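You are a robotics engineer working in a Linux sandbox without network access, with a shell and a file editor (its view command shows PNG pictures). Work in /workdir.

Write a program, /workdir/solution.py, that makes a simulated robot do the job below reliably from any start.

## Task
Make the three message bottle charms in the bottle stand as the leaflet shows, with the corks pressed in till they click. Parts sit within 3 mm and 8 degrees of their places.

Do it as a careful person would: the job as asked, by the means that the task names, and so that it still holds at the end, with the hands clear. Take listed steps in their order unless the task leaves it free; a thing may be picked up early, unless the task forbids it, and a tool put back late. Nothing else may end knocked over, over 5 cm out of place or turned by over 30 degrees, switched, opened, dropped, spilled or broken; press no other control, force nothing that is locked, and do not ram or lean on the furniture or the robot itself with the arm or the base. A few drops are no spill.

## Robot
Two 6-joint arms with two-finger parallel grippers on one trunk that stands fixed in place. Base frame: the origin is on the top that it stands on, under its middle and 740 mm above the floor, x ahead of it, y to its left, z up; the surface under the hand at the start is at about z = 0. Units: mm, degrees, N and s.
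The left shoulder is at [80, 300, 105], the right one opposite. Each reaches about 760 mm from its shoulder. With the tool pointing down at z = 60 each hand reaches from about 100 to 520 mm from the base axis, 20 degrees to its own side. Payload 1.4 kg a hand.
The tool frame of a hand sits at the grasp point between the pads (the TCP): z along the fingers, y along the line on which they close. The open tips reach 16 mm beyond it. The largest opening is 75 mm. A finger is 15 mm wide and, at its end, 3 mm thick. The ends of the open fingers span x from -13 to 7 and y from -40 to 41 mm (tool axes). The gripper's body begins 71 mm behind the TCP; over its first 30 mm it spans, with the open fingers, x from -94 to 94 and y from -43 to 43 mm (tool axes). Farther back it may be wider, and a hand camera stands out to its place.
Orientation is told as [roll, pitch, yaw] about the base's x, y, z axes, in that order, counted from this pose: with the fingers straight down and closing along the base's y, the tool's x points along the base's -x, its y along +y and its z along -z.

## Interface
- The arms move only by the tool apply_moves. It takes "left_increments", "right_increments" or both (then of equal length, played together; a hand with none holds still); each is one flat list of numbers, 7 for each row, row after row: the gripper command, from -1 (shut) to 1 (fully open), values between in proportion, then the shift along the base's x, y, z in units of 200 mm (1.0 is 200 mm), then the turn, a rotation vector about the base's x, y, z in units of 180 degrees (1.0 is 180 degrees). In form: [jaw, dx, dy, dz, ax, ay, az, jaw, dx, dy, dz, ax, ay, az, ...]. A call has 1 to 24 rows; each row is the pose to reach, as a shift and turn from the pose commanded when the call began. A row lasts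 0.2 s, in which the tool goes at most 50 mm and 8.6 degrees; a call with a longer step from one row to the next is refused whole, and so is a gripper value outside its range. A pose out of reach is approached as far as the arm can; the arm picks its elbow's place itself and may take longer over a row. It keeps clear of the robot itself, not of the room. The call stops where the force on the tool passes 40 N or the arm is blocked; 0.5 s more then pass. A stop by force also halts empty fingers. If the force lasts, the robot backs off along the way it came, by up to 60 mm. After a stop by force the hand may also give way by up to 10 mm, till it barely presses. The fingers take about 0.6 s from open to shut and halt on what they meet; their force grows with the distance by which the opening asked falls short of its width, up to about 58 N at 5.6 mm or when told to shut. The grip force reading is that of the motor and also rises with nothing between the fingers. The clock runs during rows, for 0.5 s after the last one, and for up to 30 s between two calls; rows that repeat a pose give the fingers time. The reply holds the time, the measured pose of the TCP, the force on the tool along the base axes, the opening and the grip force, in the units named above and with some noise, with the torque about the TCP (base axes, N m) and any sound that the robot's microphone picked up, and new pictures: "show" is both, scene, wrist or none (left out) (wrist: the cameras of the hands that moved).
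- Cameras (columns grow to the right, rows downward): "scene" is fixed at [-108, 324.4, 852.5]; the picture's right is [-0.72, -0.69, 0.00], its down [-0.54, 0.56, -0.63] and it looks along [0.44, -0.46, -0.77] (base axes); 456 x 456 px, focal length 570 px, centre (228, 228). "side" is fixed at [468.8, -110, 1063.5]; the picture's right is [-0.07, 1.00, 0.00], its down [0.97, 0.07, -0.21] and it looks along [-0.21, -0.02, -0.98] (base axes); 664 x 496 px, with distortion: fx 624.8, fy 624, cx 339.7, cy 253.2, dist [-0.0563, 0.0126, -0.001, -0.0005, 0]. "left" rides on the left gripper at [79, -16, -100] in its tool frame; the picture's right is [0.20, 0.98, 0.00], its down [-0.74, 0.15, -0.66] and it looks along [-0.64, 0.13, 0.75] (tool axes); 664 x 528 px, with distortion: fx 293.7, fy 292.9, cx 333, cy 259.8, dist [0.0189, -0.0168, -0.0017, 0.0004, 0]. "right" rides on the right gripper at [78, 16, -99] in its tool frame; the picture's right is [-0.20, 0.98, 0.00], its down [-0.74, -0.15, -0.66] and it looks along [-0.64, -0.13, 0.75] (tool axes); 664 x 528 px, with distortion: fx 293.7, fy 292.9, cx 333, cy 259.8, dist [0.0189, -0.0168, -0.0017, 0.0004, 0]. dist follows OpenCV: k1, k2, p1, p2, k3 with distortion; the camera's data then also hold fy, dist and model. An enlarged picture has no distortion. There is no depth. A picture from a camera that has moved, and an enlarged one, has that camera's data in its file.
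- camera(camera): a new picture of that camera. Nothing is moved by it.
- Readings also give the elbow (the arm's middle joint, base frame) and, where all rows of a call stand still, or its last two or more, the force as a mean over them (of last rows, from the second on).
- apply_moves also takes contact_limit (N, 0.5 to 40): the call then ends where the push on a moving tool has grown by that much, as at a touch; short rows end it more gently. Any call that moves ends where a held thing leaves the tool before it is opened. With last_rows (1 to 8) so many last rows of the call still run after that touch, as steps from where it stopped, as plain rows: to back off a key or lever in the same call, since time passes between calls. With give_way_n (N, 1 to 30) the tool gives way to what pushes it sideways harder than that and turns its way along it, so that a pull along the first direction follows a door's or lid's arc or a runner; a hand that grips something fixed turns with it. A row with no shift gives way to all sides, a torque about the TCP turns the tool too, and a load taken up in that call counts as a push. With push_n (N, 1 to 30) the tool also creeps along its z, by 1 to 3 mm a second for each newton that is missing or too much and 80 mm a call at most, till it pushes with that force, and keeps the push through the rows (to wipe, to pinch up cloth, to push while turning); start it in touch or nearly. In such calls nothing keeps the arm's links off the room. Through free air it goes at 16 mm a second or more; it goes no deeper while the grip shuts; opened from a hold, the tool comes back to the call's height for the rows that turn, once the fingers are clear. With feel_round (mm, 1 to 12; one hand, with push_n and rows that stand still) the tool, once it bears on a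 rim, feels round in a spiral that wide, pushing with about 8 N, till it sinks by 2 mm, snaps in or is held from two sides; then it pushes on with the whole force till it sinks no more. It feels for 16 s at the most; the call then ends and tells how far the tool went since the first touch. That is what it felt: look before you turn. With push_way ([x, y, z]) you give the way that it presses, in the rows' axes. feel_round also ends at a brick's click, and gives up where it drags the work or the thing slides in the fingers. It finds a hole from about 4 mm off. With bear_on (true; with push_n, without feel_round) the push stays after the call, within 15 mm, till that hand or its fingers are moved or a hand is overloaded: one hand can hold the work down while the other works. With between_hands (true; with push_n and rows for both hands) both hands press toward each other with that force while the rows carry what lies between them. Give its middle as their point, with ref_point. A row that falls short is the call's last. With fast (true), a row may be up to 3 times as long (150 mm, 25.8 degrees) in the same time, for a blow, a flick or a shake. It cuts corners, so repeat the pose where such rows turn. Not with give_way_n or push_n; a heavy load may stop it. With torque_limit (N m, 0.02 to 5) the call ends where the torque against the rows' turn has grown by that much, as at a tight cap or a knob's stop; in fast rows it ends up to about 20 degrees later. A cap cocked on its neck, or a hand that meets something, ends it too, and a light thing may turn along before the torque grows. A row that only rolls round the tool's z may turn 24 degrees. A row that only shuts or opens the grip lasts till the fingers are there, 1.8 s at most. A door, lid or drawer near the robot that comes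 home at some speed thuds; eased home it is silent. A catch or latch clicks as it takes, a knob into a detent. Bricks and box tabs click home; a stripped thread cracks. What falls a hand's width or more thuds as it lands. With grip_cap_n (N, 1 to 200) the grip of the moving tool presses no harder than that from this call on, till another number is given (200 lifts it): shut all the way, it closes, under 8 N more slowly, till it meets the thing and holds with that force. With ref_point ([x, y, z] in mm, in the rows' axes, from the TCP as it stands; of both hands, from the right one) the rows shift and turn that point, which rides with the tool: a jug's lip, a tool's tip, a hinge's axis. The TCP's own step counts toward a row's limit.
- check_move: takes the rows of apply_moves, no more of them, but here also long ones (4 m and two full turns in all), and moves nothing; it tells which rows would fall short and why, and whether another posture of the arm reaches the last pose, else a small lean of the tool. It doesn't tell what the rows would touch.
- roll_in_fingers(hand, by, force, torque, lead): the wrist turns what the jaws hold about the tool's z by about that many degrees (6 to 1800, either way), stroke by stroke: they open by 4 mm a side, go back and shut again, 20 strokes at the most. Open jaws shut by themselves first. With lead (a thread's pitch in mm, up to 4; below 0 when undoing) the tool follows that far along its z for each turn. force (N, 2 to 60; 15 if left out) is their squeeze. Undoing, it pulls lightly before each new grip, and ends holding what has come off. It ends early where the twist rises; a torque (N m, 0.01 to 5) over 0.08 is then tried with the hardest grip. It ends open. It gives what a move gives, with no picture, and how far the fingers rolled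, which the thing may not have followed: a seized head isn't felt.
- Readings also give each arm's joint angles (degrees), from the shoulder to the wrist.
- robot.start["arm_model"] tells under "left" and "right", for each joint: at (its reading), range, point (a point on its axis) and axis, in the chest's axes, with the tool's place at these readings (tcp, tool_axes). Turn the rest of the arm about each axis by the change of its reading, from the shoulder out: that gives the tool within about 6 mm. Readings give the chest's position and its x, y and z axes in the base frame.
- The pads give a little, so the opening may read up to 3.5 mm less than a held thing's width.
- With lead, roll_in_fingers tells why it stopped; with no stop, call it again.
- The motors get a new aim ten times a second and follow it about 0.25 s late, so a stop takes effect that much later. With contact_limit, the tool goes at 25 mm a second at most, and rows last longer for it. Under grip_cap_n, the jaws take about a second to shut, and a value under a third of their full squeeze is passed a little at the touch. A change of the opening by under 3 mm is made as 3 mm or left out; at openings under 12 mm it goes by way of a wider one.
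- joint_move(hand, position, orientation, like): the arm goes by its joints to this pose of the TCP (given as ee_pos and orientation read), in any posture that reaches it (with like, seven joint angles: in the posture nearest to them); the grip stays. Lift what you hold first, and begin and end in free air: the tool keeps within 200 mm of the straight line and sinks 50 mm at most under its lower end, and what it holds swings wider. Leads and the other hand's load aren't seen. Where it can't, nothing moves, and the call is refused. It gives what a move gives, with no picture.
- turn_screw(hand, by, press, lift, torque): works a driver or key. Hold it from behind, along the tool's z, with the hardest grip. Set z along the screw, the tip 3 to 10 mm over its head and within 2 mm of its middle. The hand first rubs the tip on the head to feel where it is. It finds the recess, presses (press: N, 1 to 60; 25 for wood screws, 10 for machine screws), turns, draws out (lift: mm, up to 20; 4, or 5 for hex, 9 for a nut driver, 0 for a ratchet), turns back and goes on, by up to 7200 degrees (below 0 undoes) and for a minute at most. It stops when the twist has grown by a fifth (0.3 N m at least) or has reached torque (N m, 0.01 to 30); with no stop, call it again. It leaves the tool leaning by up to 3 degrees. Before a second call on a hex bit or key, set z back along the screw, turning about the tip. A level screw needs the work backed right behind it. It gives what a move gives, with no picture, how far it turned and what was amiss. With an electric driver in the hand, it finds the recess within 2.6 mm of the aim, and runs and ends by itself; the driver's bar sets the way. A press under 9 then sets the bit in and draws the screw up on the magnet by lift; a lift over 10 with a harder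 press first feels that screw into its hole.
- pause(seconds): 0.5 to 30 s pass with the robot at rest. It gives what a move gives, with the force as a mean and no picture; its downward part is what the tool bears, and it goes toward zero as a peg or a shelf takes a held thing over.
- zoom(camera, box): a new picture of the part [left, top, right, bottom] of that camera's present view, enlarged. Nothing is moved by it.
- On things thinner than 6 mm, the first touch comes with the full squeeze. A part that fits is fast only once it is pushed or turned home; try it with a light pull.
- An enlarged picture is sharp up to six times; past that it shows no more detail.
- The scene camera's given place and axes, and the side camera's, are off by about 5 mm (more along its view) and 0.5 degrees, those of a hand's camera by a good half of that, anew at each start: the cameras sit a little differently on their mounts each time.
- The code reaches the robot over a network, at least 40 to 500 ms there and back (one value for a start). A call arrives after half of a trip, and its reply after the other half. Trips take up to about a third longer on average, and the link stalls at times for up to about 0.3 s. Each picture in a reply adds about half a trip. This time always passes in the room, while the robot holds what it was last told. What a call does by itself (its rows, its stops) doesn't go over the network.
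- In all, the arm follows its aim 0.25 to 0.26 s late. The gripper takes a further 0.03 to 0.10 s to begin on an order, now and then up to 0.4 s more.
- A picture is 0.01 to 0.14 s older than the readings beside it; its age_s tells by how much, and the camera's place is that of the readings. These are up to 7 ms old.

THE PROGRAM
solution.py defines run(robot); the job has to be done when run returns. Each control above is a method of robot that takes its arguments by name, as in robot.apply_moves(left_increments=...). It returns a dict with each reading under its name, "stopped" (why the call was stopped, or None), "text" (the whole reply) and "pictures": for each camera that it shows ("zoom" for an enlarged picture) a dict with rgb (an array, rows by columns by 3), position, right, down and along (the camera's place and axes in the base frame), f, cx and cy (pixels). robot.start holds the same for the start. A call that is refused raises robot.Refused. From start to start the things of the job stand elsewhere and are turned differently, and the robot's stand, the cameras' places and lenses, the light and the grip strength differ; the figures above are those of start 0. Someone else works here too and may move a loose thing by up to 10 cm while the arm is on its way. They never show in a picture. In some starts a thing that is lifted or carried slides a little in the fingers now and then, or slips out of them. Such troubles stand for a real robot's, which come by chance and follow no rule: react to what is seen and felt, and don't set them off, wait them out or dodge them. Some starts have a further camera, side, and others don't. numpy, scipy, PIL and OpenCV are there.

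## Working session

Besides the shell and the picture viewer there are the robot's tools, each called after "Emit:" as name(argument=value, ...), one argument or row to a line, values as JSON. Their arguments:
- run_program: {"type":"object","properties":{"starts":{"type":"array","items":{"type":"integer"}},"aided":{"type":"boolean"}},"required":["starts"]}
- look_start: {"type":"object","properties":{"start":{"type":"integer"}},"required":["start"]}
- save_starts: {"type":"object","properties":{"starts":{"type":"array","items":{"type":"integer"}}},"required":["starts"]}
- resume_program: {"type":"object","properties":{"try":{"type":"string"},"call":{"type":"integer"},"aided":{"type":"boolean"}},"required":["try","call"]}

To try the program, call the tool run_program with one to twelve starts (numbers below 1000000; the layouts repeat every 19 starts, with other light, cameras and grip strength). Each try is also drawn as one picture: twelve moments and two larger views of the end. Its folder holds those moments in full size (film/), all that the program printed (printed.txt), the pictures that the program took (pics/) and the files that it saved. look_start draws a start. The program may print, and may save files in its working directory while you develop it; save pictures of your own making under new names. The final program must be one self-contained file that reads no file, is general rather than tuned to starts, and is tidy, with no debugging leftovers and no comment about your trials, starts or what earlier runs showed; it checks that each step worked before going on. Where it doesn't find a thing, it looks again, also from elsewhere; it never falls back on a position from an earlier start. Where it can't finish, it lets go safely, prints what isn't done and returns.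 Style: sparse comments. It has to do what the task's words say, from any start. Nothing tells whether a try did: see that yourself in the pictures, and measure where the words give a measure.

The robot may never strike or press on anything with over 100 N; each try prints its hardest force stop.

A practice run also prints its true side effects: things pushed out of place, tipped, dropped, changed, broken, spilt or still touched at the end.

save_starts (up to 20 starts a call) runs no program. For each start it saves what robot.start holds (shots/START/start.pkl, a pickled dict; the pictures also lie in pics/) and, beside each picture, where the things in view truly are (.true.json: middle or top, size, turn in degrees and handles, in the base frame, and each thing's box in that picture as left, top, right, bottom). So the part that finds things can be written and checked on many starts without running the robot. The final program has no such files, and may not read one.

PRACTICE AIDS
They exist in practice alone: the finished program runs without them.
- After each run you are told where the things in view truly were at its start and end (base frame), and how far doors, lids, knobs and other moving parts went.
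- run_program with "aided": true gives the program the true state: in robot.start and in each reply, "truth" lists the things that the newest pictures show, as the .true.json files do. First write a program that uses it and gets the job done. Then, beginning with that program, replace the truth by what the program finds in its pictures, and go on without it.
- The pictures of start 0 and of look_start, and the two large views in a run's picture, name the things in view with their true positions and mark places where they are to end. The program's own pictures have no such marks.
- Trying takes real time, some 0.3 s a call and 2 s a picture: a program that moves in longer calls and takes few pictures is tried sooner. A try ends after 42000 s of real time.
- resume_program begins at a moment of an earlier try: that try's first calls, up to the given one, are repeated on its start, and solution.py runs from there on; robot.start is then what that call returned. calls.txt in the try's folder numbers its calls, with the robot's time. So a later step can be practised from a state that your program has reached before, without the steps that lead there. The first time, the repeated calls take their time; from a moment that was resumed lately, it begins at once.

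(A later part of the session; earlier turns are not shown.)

```bash
cd /workdir; cat src/g_sight.py src/h_plan.py
```

```text
# ---------------------------------------------------------------- keeping track of parts

COUNTS = {"bottle": 3, "cork": 3, **{colour: 1 for colour in CHROMA}}
LEVELS = (STAND_TOP, 20.0, 18.0, FELT_Z, 0.0)


def new_part(look):
    kind = "pearl" if look in PEARLS else "scroll" if look in CHROMA else look
    return Part(kind, look if look in CHROMA else None, np.eye(4))


def off_ray(view, point, other):
    """Distance of a point from the line of sight to another."""
    return norm(np.cross(unit(other - view.eye), point - view.eye))


class Watch(Cell):
    """Finds the loose parts and keeps their poses up to date."""

    def __init__(self, robot):
        super().__init__(robot)
        self.rejected, self.last_seen, self.installed = [], None, {}

    def missing(self):
        return [look for look, count in COUNTS.items() if sum(part.look == look for part in self.parts) < count]

    def zoom(self, arm, wide, point, half):
        self.last_zoom = arm.enlarge(wide, point + half * bearing(np.arange(0, 360, 30.0)) @ along_axis(point - wide.eye).T)
        return self.last_zoom

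    def resting(self, part, view, point, axis, along=0.0):
        """The pose of a part that rests on something, with one point of its axis in the line of sight to a point."""
        ray = unit(point - view.eye)
        for level in LEVELS:
            place = view.eye + ray * (level + part.depth(axis) + along * axis[2] - view.eye[2]) / ray[2] - along * axis
            if self.ground(place) > level - 0.6:
                break
        return pose(along_axis(axis), place)

    def holes(self):
        """The mouth, radius and floor height of every hole."""
        return [(move(place, (x, y, top)), radius, STAND_FLOOR if name == "stand" else BOARD[2])
                for name, place in self.estimate.places().items() for y, _, _, top, xs, radius in RACKS[name] for x in xs]

    def seat(self, part):
        """Uses that a part stands or lies on a level face, where its fitted pose agrees with that."""
        def impose(k, error, doubt):
            gain = part.P @ k / (k @ part.P @ k + doubt ** 2)
            part.T, part.P = shifted(part.T, gain * error), part.P - np.outer(gain, k @ part.P)

        ends = self.ground(move(part.T, np.outer([-0.7, 0, 0.7], EZ * part.reach)))
        if abs(part.axis[2]) > 0.993:
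            for k in (0, 1):
                impose(np.eye(6)[3 + k], np.degrees(np.cross(part.axis, EZ * np.sign(part.axis[2]))[k]), 0.05)
        elif abs(part.axis[2]) < 0.09 and np.ptp(ends) < 1:
            impose(np.r_[0, 0, 0, unit(np.cross(EZ, part.axis))], np.degrees(part.axis[2]), 0.3)
        pts = move(part.T, part.points())
        low = pts[pts[:, 2] < pts[:, 2].min() + 1.0].mean(0)
        heights = list(self.ground(low + grid([-3, 3], [-3, 3], [0])) + part.depth(part.axis))
        for mouth, radius, floor in self.holes():
            if norm((part.place - mouth)[:2]) < 6 and part.axis[2] > 0.99:
                heights += [floor + part.depth(EZ)] if radius > part.radius else [mouth[2] + 6] * (part.kind == "cork")
        error = min(np.array(heights) - part.place[2], key=abs)
        if abs(error) < 1.5 + 3 * math.sqrt(part.P[2, 2]):
            impose(np.eye(6)[2], error, 0.25)

    def identify(self, arm, wide, look, point, direction):
        """Takes an enlarged picture of a spotted place; gives the part that is there, if any."""
        part = new_part(look)
        if direction is EZ:
            poses = [self.resting(part, wide, point, EZ, 29.0)]
        else:
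            across = None if direction is None else np.cross(direction, point - wide.eye)
            poses = [self.resting(part, wide, point, axis) for axis in part.axes(across)]
        reach = 18 if part.kind == "bottle" and direction is not EZ else 8
        scores, places = part.slide(wide, poses, reach)
        if scores.max() < 0.25:
            return None
        view = self.zoom(arm, wide, places[scores.argmax()], part.reach + 18)
        quality, part.T, part.P = part.locate([view], poses, reach, spread(5, 8))
        if not part.plausible(view, part.T, quality) or any(other.distance(part.place) < 0 for other in self.parts):
            return None
        part.score, part.view = quality, view
        self.seat(part)
        return part

    def scan(self, arm, wide, middle, half):
        """Adds the parts that a wide picture shows round a point and that are not known yet."""
        self.cloth.carve(wide)
        holes = [mouth for mouth, _, _ in self.holes()]
        for strength, look, point, direction in spot(wide, COUNTS, middle, half):
            wanted = look in self.missing()
            known = [part for part in self.parts if part.look == look or part.home is not None or not wanted]
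            line = point + unit(wide.eye - point) * np.arange(-25, 90, 4.0)[:, None]
            if (any(part.distance(line).min() < 5 for part in known) or self.behind_leaflet(point) > 3
                    or (look == "cork" and min(off_ray(wide, hole, point) for hole in holes) < 9)
                    or (not wanted and strength < (0.62 if look == "cork" else 0.48))
                    or sum(look == name and norm(point - at) < 12 for name, at in self.rejected) >= (3 if wanted else 1)):
                continue
            part = self.identify(arm, wide, look, point, direction)
            if part is None:
                self.rejected.append((look, point))
            else:
                self.parts.append(part)

    def survey(self, wanted, near=None):
        """Looks over the table, beginning near a point, till the wanted parts are found."""
        stand = self.estimate.place("stand")
        stops = [("right", (300, 40)), ("right", (120, 100)), ("right", (-100, 100)), ("left", (-200, 60)), ("left", (-380, 130)),
                 ("right", (420, 120)), ("right", (380, -40)), ("right", (150, -60)), ("right", (0, 170)), ("right", (-120, -60)),
                 ("left", (-380, -30)), ("left", (-250, 200))]
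        stops = [(self.arms[hand], move(stand, (*at, 0))) for hand, at in stops]
        if near is not None:
            stops = [(self.nearest_arm(near), near * (1, 1, 0))] + sorted(stops, key=lambda stop: norm(stop[1] - near))
        for k, (arm, target) in enumerate(stops * 2):
            if not set(wanted) & set(self.missing()) and (near is not None or k >= 5):
                return
            wide = self.look_at(arm, target, 330 if k < len(stops) else 270, slant=30 if k < len(stops) else 12)
            if wide is not None:
                self.scan(arm, wide, wide.eye, 420)

    def nearest_arm(self, point):
        return min(self.arms.values(), key=lambda arm: norm(point - arm.base[:3, 3]) + 60 * arm.side)

    def inspect(self, part):
        """Fits a part afresh in a close picture, together with its last one; forgets it if it isn't there."""
        for slant in (28, 42, 12):
            for arm in (self.nearest_arm(part.place), self.other(self.nearest_arm(part.place))):
                wide = self.look_at(arm, part.place, 200, slant=slant, across=part.place - part.view.eye)
                if wide is not None:
                    break
            else:
                continue
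            view = self.zoom(arm, wide, part.place, part.reach + 16)
            axes = part.axes()
            if part.kind == "bottle":
                axes = axes[(np.abs(axes @ part.axis) > 0.92) | (axes[:, 2] == 1)]
            poses = [part.T] + [pose(along_axis(axis, part.T[:3, :3]), part.place) for axis in axes]
            quality, T, P = part.locate([part.view, view], poses, 9, spread(4, 8))
            if part.plausible(view, T, quality):
                part.T, part.P, part.score, part.view = T, P, quality, view
                self.seat(part)
                self.scan(arm, wide, part.place, 130)
                return
            if quality < 0.35 and slant != 28:
                break
        self.forget(part)
        raise Trouble(f"the {part} is no longer where it was")

    def forget(self, part):
        self.parts.remove(part)
        self.rejected, self.last_seen = [], part.place

    def follow_up(self, part, view, reach=5):
        """Corrects a part's pose by one more picture; tells whether it is still there."""
        start = pose(part.T[:3, :3], part.slide(view, [part.T], reach)[1][0])
        share, T, P = part.fit(view, part.T, part.P + spread(0.8, 1.0), start)
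        quality = (share + part.slide(view, [T], 1)[0][0]) / 2
        if quality < 0.4:
            return False
        part.T, part.P, part.view = T, P, view
        return True

    def gauge(self, arm, view):
        """Measures how the held part sits between the fingers."""
        part, tool = arm.held, view.T @ inv(arm.lens)
        pad, part.shaded = shift((0, 0, 10)), True
        turns = [0] if part.kind == "pearl" else [0, *np.arange(-90, -1, 5.0), *np.arange(5, 91, 5.0)]
        poses = [tool @ pad @ pose(turn(EY, a)) @ inv(pad) @ arm.grasp for a in turns]
        scores, places = part.slide(view, poses, 9)
        likely = dict.fromkeys([0, *np.argsort(0.002 * np.abs(turns) - scores)[:3]])
        axes, quality, T = np.kron(np.eye(2), tool[:3, :3]), 0.0, None
        for k, start in [(0, poses[0])] + [(k, pose(poses[k][:3, :3], places[k])) for k in likely]:
            slid = max(0.8, norm(start[:3, 3] - poses[k][:3, 3]))
            share, fitted, _ = part.fit(view, poses[k], axes @ spread((slid, 0.6, slid), (1.0, 4, 1.0)) @ axes.T, start)
            score = (share + part.slide(view, [fitted], 1)[0][0]) / 2
            if score > quality + 0.02:
                quality, T = score, fitted
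        part.shaded = False
        if quality < 0.3:
            raise Trouble(f"the {part} does not show in the fingers")
        part.T, arm.grasp = T, inv(tool) @ T
        return quality


# ---------------------------------------------------------------- choosing grasps

# With their costs: where along its axis a part is held, and where on the pads.
ALONG = {"bottle": {19: 0, 8: 5, -3: 9, -12: 14, -20: 22}, "cork": {0: 0}, "scroll": {10: 0, 0: 14}, "pearl": {0: 0}}
PADS = {(0, 8): 0, (0, 10): 1, (0, 12): 3, (2, 12): 5, (-2, 12): 5, (0, 13.5): 8, (3, 13): 10, (-3, 13): 10}
LEANS = (0, 10, 20, 30, 36, 40, 44, 48, 52, 56, 64, 76, 90)
SPINS = turn(EZ, np.arange(0, 360, 7.5))
RIM, HOVER = STAND_FLOOR + 58, 42.0

Hold = collections.namedtuple("Hold", "cost tool opening")
Target = collections.namedtuple("Target", "poses costs touched final")
Plan = collections.namedtuple("Plan", "cost arm pick target")


def above(tool, by):
    """Tool poses moved as nearly upward as the gap between the fingers allows."""
    across = tool[..., :3, 1]
    return shift(by * unit(EZ - across * across[..., 2:])) @ tool


def ease(q):
    """Degrees left to a joint limit or to the stretched arm."""
    return np.minimum(slack(q), np.nan_to_num(0.6 * (q[..., 2] + 70), nan=-99.0))


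def grasps(part):
    """Poses of a part in the tool's frame: (cost, lean, place along its axis, pose)."""
    for lean in sorted({*LEANS, *np.negative(LEANS)}, key=abs):
        for along, dear in ALONG[part.kind].items():
            for (x, z), shallow in PADS.items():
                R = tool_frame(0, lean)
                if x == 0 or lean != 0:
                    yield dear + shallow, lean, along, inv(pose(R, EZ * along - R @ (x, 0, z)))


class Planner(Watch):
    """Chooses how a part is taken and where it is put next."""

    def hole(self, slot):
        return move(self.estimate.place("stand"), (HOLES[slot], 0, STAND_FLOOR))

    def best_hold(self, arm, tools, costs, openings, skip, below=np.inf):
        """The cheapest of some tool poses that the arm reaches with room to spare, if it costs less than below."""
        costs = costs + 0.4 * np.degrees(np.abs(np.arcsin(tools[:, 2, 1].clip(-1, 1))))
        keep = (tools[:, 2, 2] < -0.3) & (np.abs(tools[:, 2, 1]) < 0.4) & (costs < below)
        tools, costs = tools[keep], costs[keep]
        if not len(tools):
            return None
        q = arm.joints_for(tools)
        spare = np.minimum(ease(q), ease(arm.joints_for(above(tools, HOVER + 8))) + 2)
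        costs = costs + 0.5 * np.maximum(15 - spare, 0) + 0.02 * np.abs(q[:, 3:] - (60, 0, 0)).sum(1)
        if arm.held is not None:
            costs = costs + np.minimum(1.5 * np.abs(q - arm.joints_for(above(arm.tool, -HOVER))).max(1), 12)
        order = [k for k in np.argsort(np.nan_to_num(costs, nan=999)) if spare[k] > 3]
        best = None
        for start in range(0, len(order), 24):
            chunk = np.array([k for k in order[start:start + 24] if costs[k] < below])
            if not len(chunk):
                break
            for extra, opening in enumerate(openings):
                rough = chunk[self.room_for(arm, q[chunk], opening, skip, fine=False) > 0.8]
                if len(rough):
                    room = self.room_for(arm, q[rough], opening, skip)
                    touch = np.maximum(-self.cloth.distance(move(tools[rough], hand_points(round(opening), False)).reshape(-1, 3)), 0)
                    total = (costs[rough] + 4 * extra + 2 * np.clip(5 - room, 0, 5) ** 1.7 + 999 * (room < 0.8)
                             + 3 * touch.reshape(len(rough), -1).max(1))
                    if total.min() < min(below, 999):
                        below = total.min()
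                        best = Hold(below, tools[rough[total.argmin()]], opening)
        return best

    def taking(self, arm, part, grasp, below=np.inf):
        tools = part.T @ pose(SPINS) @ inv(grasp)
        return self.best_hold(arm, tools, np.zeros(len(tools)), [2 * part.radius + 14, 2 * part.radius + 7], [part], below)

    def putting(self, arm, part, grasp, target, below=np.inf):
        return self.best_hold(arm, target.poses @ inv(grasp), target.costs, [2 * part.radius + 8], [part, *target.touched], below)

    def in_stand(self, part, grasp, slot, yaws=None):
        """The target at which a held part is let go in the stand, if this grasp allows one."""
        spins = SPINS if yaws is None else turn(EZ, yaws)
        tips = move(inv(grasp), hand_points(round(2 * part.radius), False)[:, :3])
        tips = tips[norm(tips[:, :2]) < 26, 2].min()
        if part.kind == "bottle":
            place, fits, touched = self.hole(slot) + EZ * 29, tips > -13, []
        else:
            bottle = self.installed["bottle", slot]
            z = {"pearl": 1.2 - tips, "scroll": max(2.0 - tips, -1.0), "cork": 6.0}[part.kind]
            fits = {"pearl": True, "scroll": z < 8, "cork": tips > -4.6 and angle(grasp[:3, 2], -EZ) < 9}[part.kind]
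            place, touched = move(bottle.T, EZ * 29) + EZ * z, [other for other in self.parts if other.home == slot]
        return Target(pose(spins, place), np.zeros(len(spins)), touched, True) if fits else None

    def free_spots(self, part, size):
        """Level places in the right arm's easy reach with so much free room, and their costs."""
        right = self.arms["right"].base[:3, 3]
        pts = [grid(np.arange(160, 480, 24), np.arange(-640, 120, 24), [0])]
        if size < 15:
            pts += [move(self.estimate.place("bottle board"), grid([-28, 28], [-50, 60], [0]))]
        pts = np.vstack(pts)
        pts = pts[np.abs(norm(pts - right) - 305) < 125]
        pts[:, 2] = self.ground(pts)
        ring = bearing(np.arange(0, 360, 30.0))
        level = np.all([self.ground(pts + r * d) == pts[:, 2] for d in ring for r in (size / 2, size)], axis=0)
        around = np.array([pts + (size + 8) * d + EZ * 8 for d in ring] + [pts + EZ * 8])
        pts = pts[level & (self.distance(around, [part], cloth=-10.0).min(0) > 7.5)]
        crowd = np.min([norm((pts - other.place)[:, :2]) - other.reach for other in self.parts if other is not part] + [np.full(len(pts), 99)], axis=0)
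        stand = box_distance(move(inv(self.estimate.place("stand")), pts), 0, 84, 30, 99)
        keep = (crowd > 24) & (stand > 35)
        costs = (0.2 * np.maximum(50 - crowd, 0) + 0.01 * norm(pts - part.place) + 0.01 * norm(pts - self.hole(1))
                 + 0.08 * np.maximum(norm(pts - right) - 380, 0))
        return pts[keep], costs[keep]

    def upright_at(self, part, pts, costs):
        poses = pose(SPINS[::2], (pts + EZ * part.depth(EZ))[:, None])
        return Target(poses.reshape(-1, 4, 4), np.repeat(costs, len(SPINS[::2])), [], False)

    def search(self, part, options, below=np.inf):
        """The cheapest plan; options gives for a grasp the pairs (cost, target) at which it may end."""
        rows = [(cost + extra, grasp, target) for cost, lean, along, grasp in grasps(part) for extra, target in options(lean, along, grasp)]
        best, picks = None, {}
        for cost, grasp, target in sorted(rows, key=lambda row: row[0]):
            for arm in self.arms.values():
                base = cost + 3 * (arm.hand == "left")
                if base >= below or norm(part.place - arm.base[:3, 3]) > 720:
                    continue
                key = (arm.hand, grasp.tobytes())
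                if key not in picks:
                    picks[key] = self.taking(arm, part, grasp, below - base)
                if picks[key] is not None:
                    held = upright_pearl(grasp) if part.kind == "pearl" else grasp
                    put = self.putting(arm, part, held, target, below - base - picks[key].cost)
                    if put is not None:
                        below = base + picks[key].cost + put.cost
                        best = Plan(below, arm, picks[key], None if target.final else target)
        return best

    def plan(self, part, slot, relay=True):
        """Straight into the stand if that is easy, else upright to a free spot, else laid down with a better heading."""
        standing = part.kind == "pearl" or part.axis[2] > 0.98
        stage = self.upright_at(part, *self.free_spots(part, 11))

        def options(lean, along, grasp):
            if abs(lean) > 56 or (standing and abs(lean) > 40):
                return []
            home = self.in_stand(part, upright_pearl(grasp) if part.kind == "pearl" else grasp, slot)
            tilt = 0.15 * abs(lean) if standing else 0.0
            return [(tilt + 0.5 * max(abs(lean) - 15, 0), home)] * (home is not None) + [(tilt + 30, stage)]

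        best = self.search(part, options)
        if relay and not standing and (best is None or best.cost > 75):
            best = self.relay(part, slot, np.inf if best is None else best.cost) or best
        return best

    def relay(self, part, slot, below):
        """A plan that lays a part down where it is easier to stand it up."""
        pts, costs = self.free_spots(part, part.reach + 8)
        order = np.argsort(costs + 0.05 * np.abs(pts[:, 1] + 60) - 0.5 * pts[:, 2])
        here = part.T
        for k in order[:4]:
            toward = heading(self.arms["right"].base[:3, 3] - pts[k])
            for yaw in (0, 90, -90, 180):
                axis = bearing(toward + yaw)
                part.T = there = pose(along_axis(axis), pts[k] + EZ * part.depth(axis))
                try:
                    after = self.plan(part, slot, relay=False)
                finally:
                    part.T = here
                if after is not None and after.cost + 30 < below:
                    target = Target(there @ pose(SPINS), np.zeros(len(SPINS)), [], False)
                    first = self.search(part, lambda lean, along, grasp: [(0.1 * (90 - abs(lean)), target)], below - after.cost - 15)
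                    if first is not None:
                        return first
        return None


def upright_pearl(grasp):
    """A pearl has no axis of its own, so the tool's is taken."""
    return pose(DOWN, grasp[:3, 3])
```

```bash
cd /workdir; cat src/i_job.py src/x_dev.py src/x_exp.py build.sh dev.py fits.py
```

```text
# ---------------------------------------------------------------- handling parts

SQUEEZE = {"bottle": 20, "pearl": 14, "scroll": 10, "cork": 25}
COLOURS = {"bottle": [None] * 3, "pearl": PEARLS, "scroll": SCROLLS, "cork": [None] * 3}
ENTRY = {"bottle": 12.0, "pearl": 2.0, "scroll": 16.0, "cork": 8.0}


class Job(Planner):
    """Makes the charms."""

    def pick(self, part, plan):
        arm, in_part = plan.arm, inv(part.T) @ plan.pick.tool
        self.park(self.other(arm))
        arm.set_opening(plan.pick.opening)
        self.travel(arm, arm.joints_for(above(plan.pick.tool, HOVER)))
        wide = self.look(arm)
        if not self.follow_up(part, self.zoom(arm, wide, part.place, part.reach + 12)):
            raise Trouble(f"the {part} does not show where it was")
        self.seat(part)
        self.scan(arm, wide, part.place, 130)
        tool = part.T @ in_part
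        if self.room_for(arm, arm.joints_for(tool), plan.pick.opening, [part])[0] < 0:
            raise Trouble(f"no room to take the {part}")
        arm.approach(*[above(tool, by) for by in (26, 14, 6, 0)])
        arm.set_opening(0, grip_cap_n=SQUEEZE[part.kind])
        if not -4 < arm.opening - 2 * part.radius < 2:
            raise Trouble(f"the fingers missed the {part}")
        grasp = inv(arm.tool) @ part.T
        R = DOWN if part.kind == "pearl" else along_axis(unit(grasp[:3, 2] * (1, 0, 1)), grasp[:3, :3])
        arm.held, arm.grasp = part, pose(R, grasp[:3, 3] * (1, 0, 1))
        arm.rise(above(arm.tool, HOVER))

    def measure(self, arm, slot=None):
        """Looks at the held part, and at the bottle that it is meant for."""
        part = arm.held
        if arm.opening < 2 * part.radius - 6:
            raise Trouble(f"the {part} has left the fingers")
        wide = self.look(arm)
        self.gauge(arm, self.zoom(arm, wide, move(arm.tool, arm.grasp[:3, 3]), part.reach + 14))
        if part.kind == "cork" and slot is not None:
            part.T, clear = part.eyelet(self.last_zoom)
            arm.grasp = inv(arm.tool) @ part.T

    def carry(self, arm, target, slot=None):
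        """Brings the held part over a target, as measured there; gives the tool's pose at the target."""
        part = arm.held
        for k in range(4):
            aim = target()
            hold = None if aim is None else self.putting(arm, part, arm.grasp, aim)
            if hold is None:
                break
            far, turned = gap(above(hold.tool, HOVER), arm.tool)
            if k and far < 12 and turned < 9:
                return hold.tool
            self.travel(arm, arm.joints_for(above(hold.tool, HOVER)))
            self.measure(arm, slot)
        raise Trouble(f"the {part} sits badly in the fingers")

    def let_go(self, arm):
        part, tool = arm.held, arm.tool
        part.T, part.P = tool @ arm.grasp, spread(1.0, 2.0)
        arm.set_opening(2 * part.radius + 8)
        arm.held = None
        arm.rise(above(tool, HOVER))

    def set_down(self, arm, target):
        part = arm.held
        tool = self.carry(arm, lambda: target)
        arm.approach(*[above(tool, by) for by in (20, 9, 4)])
        arm.line(tool, 3.0)
        self.let_go(arm)
        if not self.follow_up(part, self.zoom(arm, self.look(arm), part.place, part.reach + 12)):
            raise Trouble(f"the {part} did not stay as it was set down")
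        self.seat(part)

    def insert(self, arm, slot):
        part = arm.held

        def target():
            along = self.estimate["stand"][2] + np.array([0, 180.0])
            return self.in_stand(part, arm.grasp, slot, along if part.kind == "cork" else None)

        tool = self.carry(arm, target, slot)
        goal = tool @ arm.grasp
        arm.approach(*[shift(EZ * (ENTRY[part.kind] + by)) @ tool for by in (16, 9)])
        self.measure(arm, slot)
        tool = goal @ inv(arm.grasp)
        arm.approach(*[shift(EZ * (ENTRY[part.kind] + by)) @ tool for by in (5, 2)])
        if part.kind == "cork":
            self.press(arm, tool)
        else:
            arm.line(tool, 2.5)
        self.let_go(arm)
        part.home, self.installed[part.kind, slot] = slot, part
        if part.kind != "bottle":
            z = {"pearl": -19.5, "scroll": 2.0, "cork": 35.0}[part.kind]
            part.T = self.installed["bottle", slot].T @ shift(EZ * z)
        view = self.zoom(arm, self.look(arm), self.hole(slot) + EZ * 38, 50)
        if self.follow_up(part, view):
            if part.kind == "bottle":
                self.seat(part)

    def press(self, arm, tool):
        arm.set_opening(0, grip_cap_n=200)
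        for up in (6, 4, 3, 2, 1, 0, -1, -2, -3):
            if arm.follow([arm.joints_for(shift(EZ * up) @ tool)] * 3):
                break
            say("press", up, (arm.tool[:3, 3] - tool[:3, 3]).round(2), arm.force)

    def install(self, kind, slot):
        colour = COLOURS[kind][slot]
        loose = [part for part in self.parts if (part.kind, part.colour) == (kind, colour) and part.home is None]
        if not loose:
            self.survey([colour or kind], self.last_seen)
            raise Trouble(f"no loose {colour or ''} {kind} was known")
        part = min(loose, key=lambda part: norm(part.place - self.hole(slot)) - 300 * part.axis[2])
        self.inspect(part)
        for _ in range(4):
            plan = self.plan(part, slot)
            if plan is None:
                raise Trouble(f"no way to take the {part}")
            self.pick(part, plan)
            if plan.target is None:
                return self.insert(plan.arm, slot)
            self.set_down(plan.arm, plan.target)
        raise Trouble(f"the {part} did not get to the stand")


import pickle, time, traceback
np.set_printoptions(precision=2, suppress=True, linewidth=200)
DEV = dict(views=[], robot=None, n=0, k=-1, things=[], fits=[], t0=time.time())
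LOGF = open('log.txt', 'w')
def say(*a):
    print('[%d %ds]' % (DEV['n'], time.time() - DEV['t0']), *a, file=LOGF, flush=True)
def note_truth(truth):
    if isinstance(truth, dict): truth = truth.get('things') or sum([v.get('things', v) if isinstance(v, dict) else v for v in truth.values()], [])
    DEV['truth'] = truth
    for t in truth:
        many = t['name'] in ('charm bottle', 'cork stopper')
        DEV['things'] = [o for o in DEV['things'] if o['name'] != t['name'] or (many and norm(np.subtract(o['centre'], t['centre'])) > 15)] + [t]
class Spy:
    def __init__(s, robot):
        s._r = robot; s.start = robot.start; s.Refused = robot.Refused
        if robot.start.get('truth'): note_truth(robot.start['truth'])
    def __getattr__(s, name):
        f = getattr(s._r, name)
        def call(**kw):
            r = f(**kw); DEV['n'] += 1
            if r.get('pictures'): DEV['pic'] = list(r['pictures'].values())[0]; DEV['k'] += len(r['pictures'])
            if r.get('truth'): note_truth(r['truth'])
            if r.get('stopped'): say('STOP', r['stopped'])
            for l in r['text'].split('\n'):
                if l.split(':')[0].split('_')[0] not in ('clock', 'left', 'right', 'chest position', 'chest axes') and name not in ('camera', 'zoom') and l.strip() and 'joints allow' not in l: say('TEXT', l[:300])
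            return r
        return call
def keep(view, arm, tag):
    view.k = len(DEV['views'])
    DEV['views'].append(dict(n=DEV['n'], k=DEV['k'], things=list(DEV['things']), leaflet=DEV.get('leaflet'), tag=tag, hand=arm.hand, pic={k: v for k, v in DEV['pic'].items() if k != 'rgb'}, T=view.T.copy(), lens=arm.lens,
        opening=arm.opening, places=arm.estimate.places(), truth=DEV.get('truth'), q=arm.q.copy(), tool=arm.tool, gains=view.gains, grasp=arm.grasp.copy() if arm.held else None))
def after(cls, name):
    def wrap_(g):
        f = getattr(cls, name)
        def h(*a, **k):
            t = time.time(); r = f(*a, **k); DEV['dt'] = time.time() - t; g(r, *a, **k); return r
        setattr(cls, name, h)
    return wrap_
_look = Cell.look
def look(self, arm):
    before = arm.tool @ arm.lens; DEV['leaflet'] = self.leaflet; DEV['cell'] = self
    v = _look(self, arm); keep(v, arm, 'wide')
    say('look', 'v%d' % v.k, arm.hand, arm.q.round(), [m[:2] for m in v.matched], 'inno', np.array(gap(before, v.T)))
    return v
Cell.look = look
@after(Arm, 'enlarge')
def _(v, self, *a, **k): keep(v, self, 'zoom')
def true_of(part, T):
    cell = DEV['cell']; word = {'cork': 'stopper'}.get(part.kind, part.kind)
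    ts = [t for t in DEV.get('truth') or [] if t['name'].endswith(word) and t['name'].startswith(part.colour or '')]
    if not ts: return ''
    G = gauge(cell); t = min(ts, key=lambda t: norm(move(G, t['centre']) - T[:3, 3]))
    return 'err %s tilt %.0f/%s' % ((T[:3, 3] - move(G, t['centre'])).round(1), angle(T[:3, 2], EZ), t['tilt'])
def gauge(cell):
    A = []; B = []
    for t in DEV['things']:
        for n in RACKS:
            if n.split()[0] in t['name'] and n.split()[-1] in t['name'] and (n == 'stand') == ('stand' in t['name']):
                A.append(t['centre'][:2]); B.append(cell.estimate[n][:2])
    if not A: return np.eye(4)
    A, B = np.array(A), np.array(B); a, b = A - A.mean(0), B - B.mean(0)
    th = np.degrees(np.arctan2((a[:, 0] * b[:, 1] - a[:, 1] * b[:, 0]).sum(), (a * b).sum()))
    return flat(*B.mean(0), th) @ flat(*-A.mean(0), 0)
def fitted(tag, part, view, T, text):
    DEV['fits'].append(dict(tag=tag, kind=part.kind, colour=part.colour, view=view.k, T=T.copy(), text=text, n=DEV['n']))
    say(tag, 'f%d' % (len(DEV['fits']) - 1), part, T[:3, 3].round(1), T[:3, 2].round(2), text, true_of(part, T))
@after(Part, 'plausible')
def _(r, part, view, T, quality): fitted('seen' if r else 'NOT', part, view, T, 'q%.2f c%.2f m%.3f k%.1f' % (quality, *part.colouring(view, T), part.marks(view, T)))
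@after(Watch, 'follow_up')
def _(r, self, part, view, *a, **k): fitted('follow' if r else 'NOFOLLOW', part, view, part.T, '')
@after(Watch, 'gauge')
def _(r, self, arm, view): fitted('gauge', arm.held, view, arm.held.T, 'q%.2f at %s ax %s' % (r, arm.grasp[:3, 3].round(1), arm.grasp[:3, 2].round(2)))
@after(Watch, 'seat')
def _(r, self, part): say('   seated', part.place.round(1), true_of(part, part.T))
@after(Arm, 'line')
def _(r, arm, T, step=15.0, **k): say('  line', arm.hand, 'left', (arm.tool[:3, 3] - T[:3, 3]).round(2), '%.2f' % gap(arm.tool, T)[1], 'F', arm.force.round(1), 'w', arm.opening)
@after(Arm, 'set_opening')
def _(r, arm, mm, *a, **k): say('  jaw', mm, k, arm.opening, arm.reply[arm.hand + '_grasp_force'])
@after(Part, 'eyelet')
def _(r, part, view): say('  eyelet', heading(r[0][:3, 0]).round(1), '%.2f' % r[1])
_plan = Planner.plan
def plan(self, part, slot, relay=True):
    t = time.time(); p = _plan(self, part, slot, relay)
    if relay:
        if p is None: say('PLAN', part, 'NONE'); snapshot(self, 'noplan%d' % DEV['n'])
        else:
            g = inv(p.pick.tool) @ part.T
            say('PLAN', part, part.place.round(), part.axis.round(2), p.arm.hand, 'home' if p.target is None else 'up' if p.target.poses[0][2, 2] > .9 else 'relay', 'cost %.0f' % p.cost, 'at', g[:3, 3].round(1), 'lean %.0f' % np.degrees(np.arctan2(-g[0, 2], -g[2, 2])), 'open', p.pick.opening, '%.0fs' % (time.time() - t))
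    return p
Planner.plan = plan
def snapshot(cell, name):
    parts = [dict(p.__dict__, view=p.view.k if p.view is not None else None) for p in cell.parts]
    pickle.dump(dict(parts=parts, x=cell.estimate.x, P=cell.estimate.P, leaflet=cell.leaflet, pro=cell.cloth.pro.astype(np.int16), con=cell.cloth.con.astype(np.int16), n=DEV['n'],
        arms={h: {k: v for k, v in a.__dict__.items() if k not in ('robot', 'estimate', 'held', 'reply')} for h, a in cell.arms.items()}), open(name + '.pkl', 'wb'))
def finish():
    pickle.dump(DEV['views'], open('views.pkl', 'wb')); pickle.dump(DEV['fits'], open('fits.pkl', 'wb'))

def run(robot):
    robot=Spy(robot)
    try:
        cell=Job(robot); cell.map_room()
        cell.survey(COUNTS)
        say('missing',cell.missing()); snapshot(cell,'state')
        for kind in ('bottle','pearl','scroll','cork'):
            for slot in range(3):
                cell.install(kind,slot); say('DONE',kind,slot); snapshot(cell,'s_%s%d'%(kind,slot))
    except Exception:
        say(traceback.format_exc()); print('CRASH')
    finish()
#!/bin/bash
# usage: build.sh [extra src names]
cd /workdir; cat src/[a-w]_*.py $(for n in "$@"; do echo src/$n.py; done) > solution.py; python3 -m py_compile solution.py
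# loads the library part of the program and a run's saved views
import pickle,glob,json,os,sys,time
import numpy as np,cv2
from mont import mont
for f in sorted(glob.glob('/workdir/src/[a-w]_*.py')): exec(compile(open(f).read(),f,'exec'))
np.set_printoptions(precision=2,suppress=True,linewidth=200)
def load(run):
    V=pickle.load(open(f'/workdir/runs/{run}/views.pkl','rb'))
    files=[f for f in sorted(glob.glob(f'/workdir/runs/{run}/pics/*.png')) if not os.path.basename(f).startswith('000')]
    for k,d in enumerate(V):
        d['file']=files[d.get('k',k)]
    if 'gains' not in V[0]:
        for hand in ('left','right'):
            g=tint(V,hand)
            for d in V:
                if d['hand']==hand: d['gains']=g
    return V
def tint(V,hand):
    out=[]
    for d in V:
        if d['hand']==hand and d['tag']=='wide' and len(out)<1000:
            v=view_of(d)
            for n,P in d['places'].items():
                if n!='stand':
                    uv=v.pixels(move(P,grid(np.arange(-100,100,10),[-110,-90,0,10,110],[8]))); c=sample(v.rgb,uv)[v.sees(uv)]
                    out+=list(c[:,1:2]/c)
    return np.median(out,0)
def draw(v,part,T,size=200,half=None):
    half=half or part.reach+6
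    p=Patch(v,T[:3,3],half,size/2/half); im=bgr(p); im=np.clip(im*(130/max(np.median(im),40)),0,255).astype(np.uint8)
    own,uv,n,w=part_edges(p,T,part.kind)
    for a in uv: cv2.circle(im,tuple(np.round(a*8).astype(int).tolist()),5,(0,0,255),-1,cv2.LINE_AA,3)
    return im[:size,:size].copy()
def label(im,*lines):
    for k,l in enumerate(lines): cv2.putText(im,l,(2,12+13*k),0,.42,(0,0,0),3); cv2.putText(im,l,(2,12+13*k),0,.42,(255,255,255),1)
    return im
def view_of(d):
    rgb=cv2.imread(d['file'])[...,::-1]
    v=View(dict(d['pic'],rgb=rgb)); v.T=d['T']; v.gains=np.float32(d.get('gains',(1,1,1)))
    for s in fingers(d['opening'])+BODY: v.hide(move(v.T@inv(d['lens']),s),1)
    return v
def bgr(v): return np.clip(v.rgb[...,::-1],0,255).astype(np.uint8).copy()
def hull(im,v,pts,col,sc=1):
    uv=(v.pixels(pts)+0.5)*sc-0.5
    cv2.polylines(im,[cv2.convexHull(np.round(uv*8).astype(np.int32))],True,col,1,cv2.LINE_AA,3)
# montage of a run's fits: fits.py run [first last | tag]
from dev import *
def show(run,pick):
    V=load(run); F=pickle.load(open(f'runs/{run}/fits.pkl','rb')); ims=[]
    for i,f in enumerate(F):
        if pick(i,f):
            p=Part(f['kind'],f['colour'],f['T']); ims.append(label(draw(view_of(V[f['view']]),p,f['T'],196),f"{run[4:].replace('start','')} f{i} {f['tag']} {p.look}",f['text'][:28]))
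    return ims
if __name__=='__main__':
    ims=[]; cond=eval('lambda i,f: '+sys.argv[1])
    for run in sys.argv[2:]: ims+=show(os.path.basename(run),cond)
    mont(ims[:60],10 if len(ims)>10 else len(ims),'v/a.png'); print(len(ims))
```

```bash
cd /workdir; ls runs/013_start21 runs/013_start27; python3 fits.py "i>=17" runs/013_start21 runs/013_start27
```

```text
runs/013_start21:
calls.txt
film
film.png
fits.pkl
log.txt
pics
printed.txt
solution.py
state.pkl
views.pkl

runs/013_start27:
calls.txt
film
film.png
fits.pkl
log.txt
noplan115.pkl
pics
printed.txt
s_bottle0.pkl
s_bottle1.pkl
solution.py
state.pkl
views.pkl
18
```

View /workdir/v/a.png

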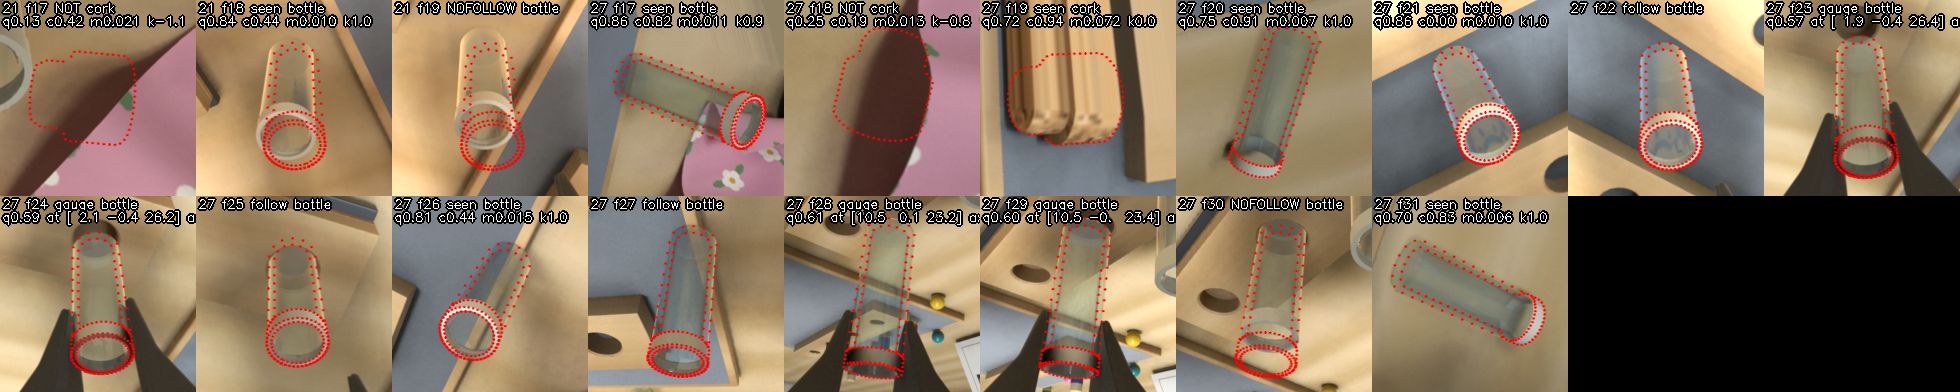

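View /workdir/runs/013_start21/film.png

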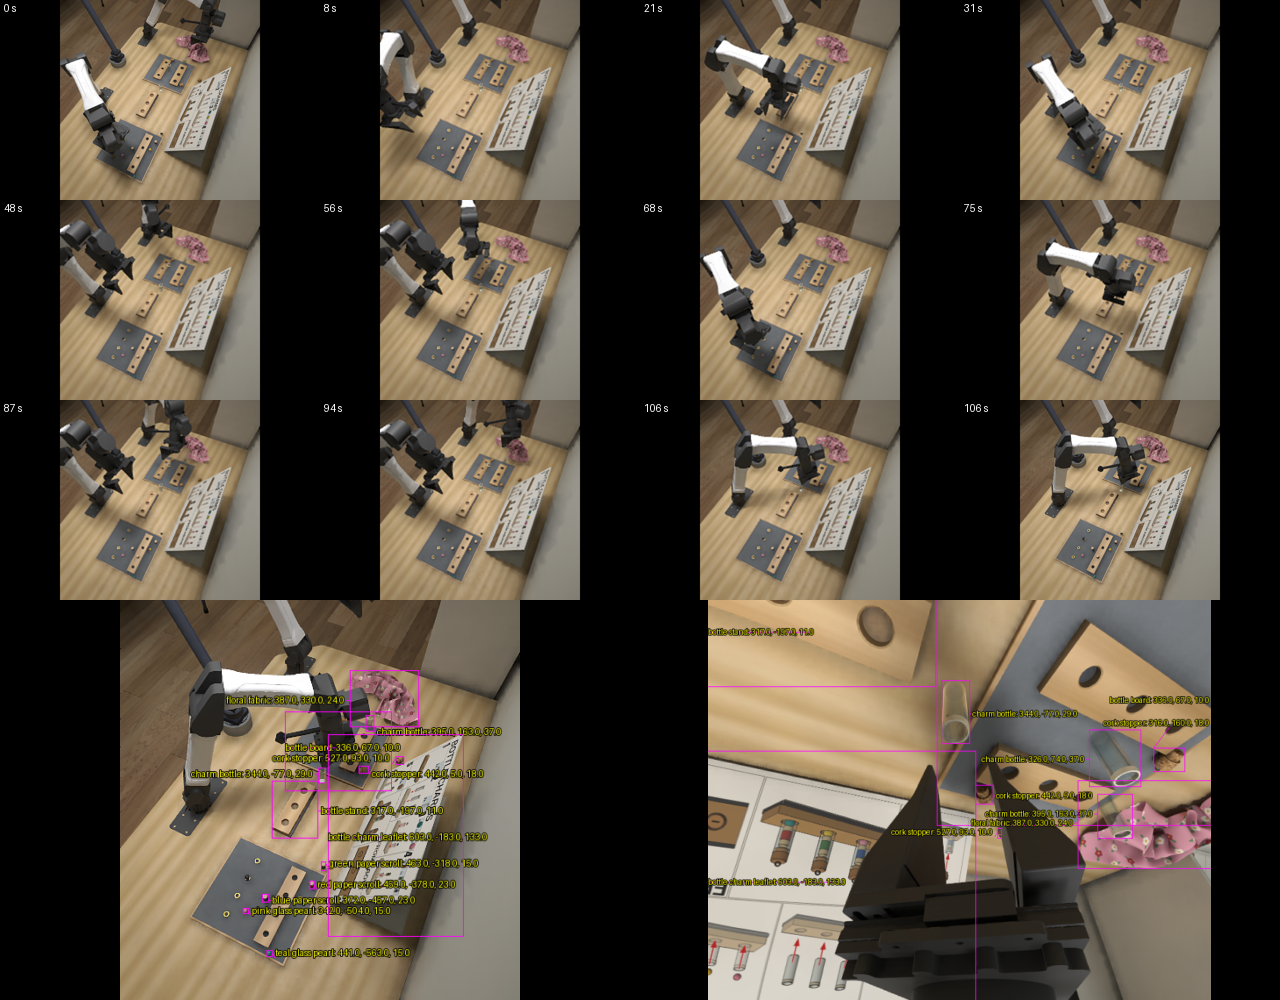

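```bash
cd /workdir; cut -c1-200 runs/013_start21/log.txt | head -75
```

```text
[3 7s] look v0 right [-68. -22.  14.  83. -23.  99.] ['sc', 'st'] inno [1.9  0.98]
[5 12s] look v1 right [  3.  10.  -3.  81. -39.  78.] ['st', 'bo'] inno [5.84 0.81]
[8 18s] look v2 right [  8.  -1.   8.  82.  17. -98.] ['sc', 'st'] inno [11.58  3.63]
[10 20s] look v3 right [  67.  -16.   27.   82.   28. -100.] ['bo', 'sc', 'st'] inno [6.17 1.13]
[13 27s] look v4 right [-71.  27. -22.  84. -26.  27.] [] inno [0.87 0.26]
[16 33s] look v5 left [-14.  -1.  -2.  82.  25. -90.] ['bo'] inno [12.2   5.73]
[19 38s] look v6 left [-62. -12.  11.  81. -29.  84.] ['bo'] inno [3.91 0.55]
[21 40s] look v7 left [-60.  -8.   3.  74.  -9. 114.] ['bo', 'st'] inno [5.28 0.29]
[23 43s] look v8 left [-57.  22. -23.  84. -17.  13.] ['bo'] inno [2.06 0.32]
[26 48s] look v9 right [-33.   7.  -9.  80.   5. -36.] ['sc'] inno [3.33 0.45]
[27 50s] seen f0 pink pearl [ 341.3 -500.9   17.8] [0.01 0.   1.  ] q0.94 c1.00 m0.033 k0.0 err [-4.2 20.8  2.8] tilt 0/0
[27 50s]    seated [ 342.7 -501.3   15. ] err [-2.8 20.4 -0. ] tilt 0/0
[28 51s] seen f1 red scroll [ 464.2 -375.9   23.8] [0.02 0.01 1.  ] q0.81 c1.00 m0.143 k0.0 err [ 2.3 19.1  0.8] tilt 1/0
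[28 51s]    seated [ 464.7 -375.8   23.5] err [ 2.7 19.3  0.5] tilt 0/0
[29 52s] seen f2 teal pearl [ 447.3 -564.     9.1] [-0.03  0.02  1.  ] q0.77 c0.95 m0.022 k0.0 err [ 2.4 16.2 -5.9] tilt 2/0
[29 52s]    seated [ 442.2 -561.9   14.9] err [-2.6 18.3 -0.1] tilt 0/0
[30 53s] seen f3 green scroll [ 470.4 -315.1   15.2] [ 0. -0.  1.] q0.72 c0.93 m0.079 k0.0 err [ 4.8 19.9  0.2] tilt 0/0
[30 53s]    seated [ 470.6 -315.    15. ] err [ 5. 20.  0.] tilt 0/0
[31 54s] seen f4 purple scroll [ 411.2 -477.1   29.7] [-0.06 -0.02  1.  ] q0.64 c1.00 m0.026 k0.0 err [-5.2 19.2  6.7] tilt 4/0
[31 54s]    seated [ 416.3 -477.6   23. ] err [-0.2 18.7  0. ] tilt 0/0
[32 56s] seen f5 blue scroll [ 373.4 -454.2   25.2] [-0.01 -0.01  1.  ] q0.83 c1.00 m0.011 k0.0 err [-1.9 20.3  2.2] tilt 1/0
[32 56s]    seated [ 374.5 -454.2   23.5] err [-0.8 20.3  0.5] tilt 0/0
[33 57s] NOT f6 cork [ 401.1 -469.    17.4] [ 0.19  0.98 -0.04] q0.16 c0.53 m0.017 k-0.9 err [ -42.  -456.9   -0.6] tilt 92/90
[34 58s] seen f7 yellow pearl [ 453.1 -419.2   16.4] [0.   0.01 1.  ] q0.71 c0.79 m0.169 k0.0 err [ 1.  18.9  1.4] tilt 0/0
[34 58s]    seated [ 454.4 -419.    14.9] err [ 2.3 19.2 -0.1] tilt 0/0
[36 59s] look v18 right [-16.   8. -12.  84.  -7. -20.] ['sc'] inno [1.69 0.4 ]
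[37 62s] NOT f8 cork [429.4 -55.6  21.1] [0.98 0.2  0.05] q0.20 c0.31 m0.024 k-0.2 err [-14.  -43.    3.1] tilt 87/90
[38 63s] NOT f9 cork [ 398.6 -487.9   21.6] [ 0.11 -0.99  0.01] q0.22 c0.60 m0.009 k-0.6 err [ -44.9 -475.2    3.6] tilt 89/90
[40 68s] look v21 right [  7.  12. -13.  82. -18.   1.] ['sc', 'st'] inno [0.22 0.18]
[41 71s] seen f10 bottle [350.  -78.8  33. ] [-0. -0.  1.] q0.87 c0.77 m0.013 k1.0 err [ 1.9 -0.   4. ] tilt 0/0
[41 71s]    seated [351.2 -76.2  29.2] err [3.1 2.5 0.2] tilt 0/0
[42 72s] seen f11 cork [535.1  87.   15.6] [0.42 0.91 0.03] q0.91 c0.90 m0.097 k-0.0 err [ 3.2 -3.5  5.6] tilt 88/90
[42 72s]    seated [540.5  93.5   9.9] err [ 8.6  3.  -0.1] tilt 90/90
[43 73s] seen f12 cork [449.3   1.2  22.8] [0.75 0.66 0.05] q0.93 c0.87 m0.091 k-0.0 err [ 2.8 -1.6  4.8] tilt 87/90
[43 73s]    seated [452.1   5.   18.3] err [5.6 2.1 0.3] tilt 90/90
[44 76s] seen f13 bottle [400.5 145.5  49.7] [-0.    0.01  1.  ] q0.66 c0.67 m0.018 k0.1 err [  0.2 -15.5  12.7] tilt 0/0
[44 76s]    seated [400.8 146.9  49. ] err [  0.6 -14.1  12. ] tilt 0/0
[47 81s] look v26 left [-37.  19. -23.  79.   8. -40.] ['bo', 'st'] inno [0.78 0.12]
[48 84s] seen f14 bottle [329.8  67.6  38.7] [0. 0. 1.] q0.90 c0.16 m0.009 k1.0 err [ 0.9 -3.4  1.7] tilt 0/0
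[48 84s]    seated [330.3  67.8  37.5] err [ 1.4 -3.1  0.5] tilt 0/0
[49 85s] seen f15 cork [321.8 154.3  19.3] [0.98 0.21 0.01] q1.02 c0.91 m0.069 k0.9 err [ 2.6 -2.8  1.3] tilt 89/90
[49 85s]    seated [322.1 154.7  18.2] err [ 2.9 -2.3  0.2] tilt 90/90
[50 86s] seen f16 green scroll [ 460.8 -326.4   15.8] [ 0. -0.  1.] q0.78 c0.99 m0.031 k0.0 err [-3.5 -4.8  0.8] tilt 0/0
[50 86s]    seated [ 461.4 -327.4   15. ] err [-2.9 -5.8  0. ] tilt 0/0
[51 87s] NOT f17 cork [434.7 213.2  12.6] [-0.37  0.93  0.04] q0.13 c0.42 m0.021 k-1.1 err [115.4  56.2  -5.4] tilt 88/90
[53 90s] look v31 left [-19.  14. -18.  82.   2. -36.] ['bo'] inno [0.93 0.11]
[53 90s] missing []
[56 95s] look v32 right [ 38.  23. -13.  76.   9.  49.] ['bo', 'st'] inno [4.55 0.37]
[57 97s] seen f18 bottle [348.6 -81.   34.7] [0.02 0.03 1.  ] q0.84 c0.44 m0.010 k1.0 err [ 2.4 -0.2  5.7] tilt 2/0
[57 97s]    seated [348.9 -80.5  35.4] err [2.7 0.3 6.4] tilt 0/0
[57 97s] PLAN bottle [349. -80.  35.] [0. 0. 1.] right home cost 2 at [ 3.3 -0.  26.7] lean 10 open 33.5 0s
[58 98s]   jaw 33.5 {} 34.1 0.1
[60 100s] look v34 right [38. 21. -6. 66. -0. -0.] ['bo'] inno [2.33 0.32]
[61 101s] NOFOLLOW f19 bottle [348.9 -80.5  35.4] [0. 0. 1.]  err [2.9 1.2 6.4] tilt 0/0
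[61 101s] Traceback (most recent call last):
  File "solution.py", line 2053, in run
    cell.install(kind,slot); say('DONE',kind,slot); snapshot(cell,'s_%s%d'%(kind,slot))
    ~~~~~~~~~~~~^^^^^^^^^^^
  File "solution.py", line 1941, in install
    self.pick(part, plan)
    ~~~~~~~~~^^^^^^^^^^^^
  File "solution.py", line 1837, in pick
    raise Trouble(f"the {part} does not show where it was")
<run_path>.Trouble: the bottle does not show where it was
```

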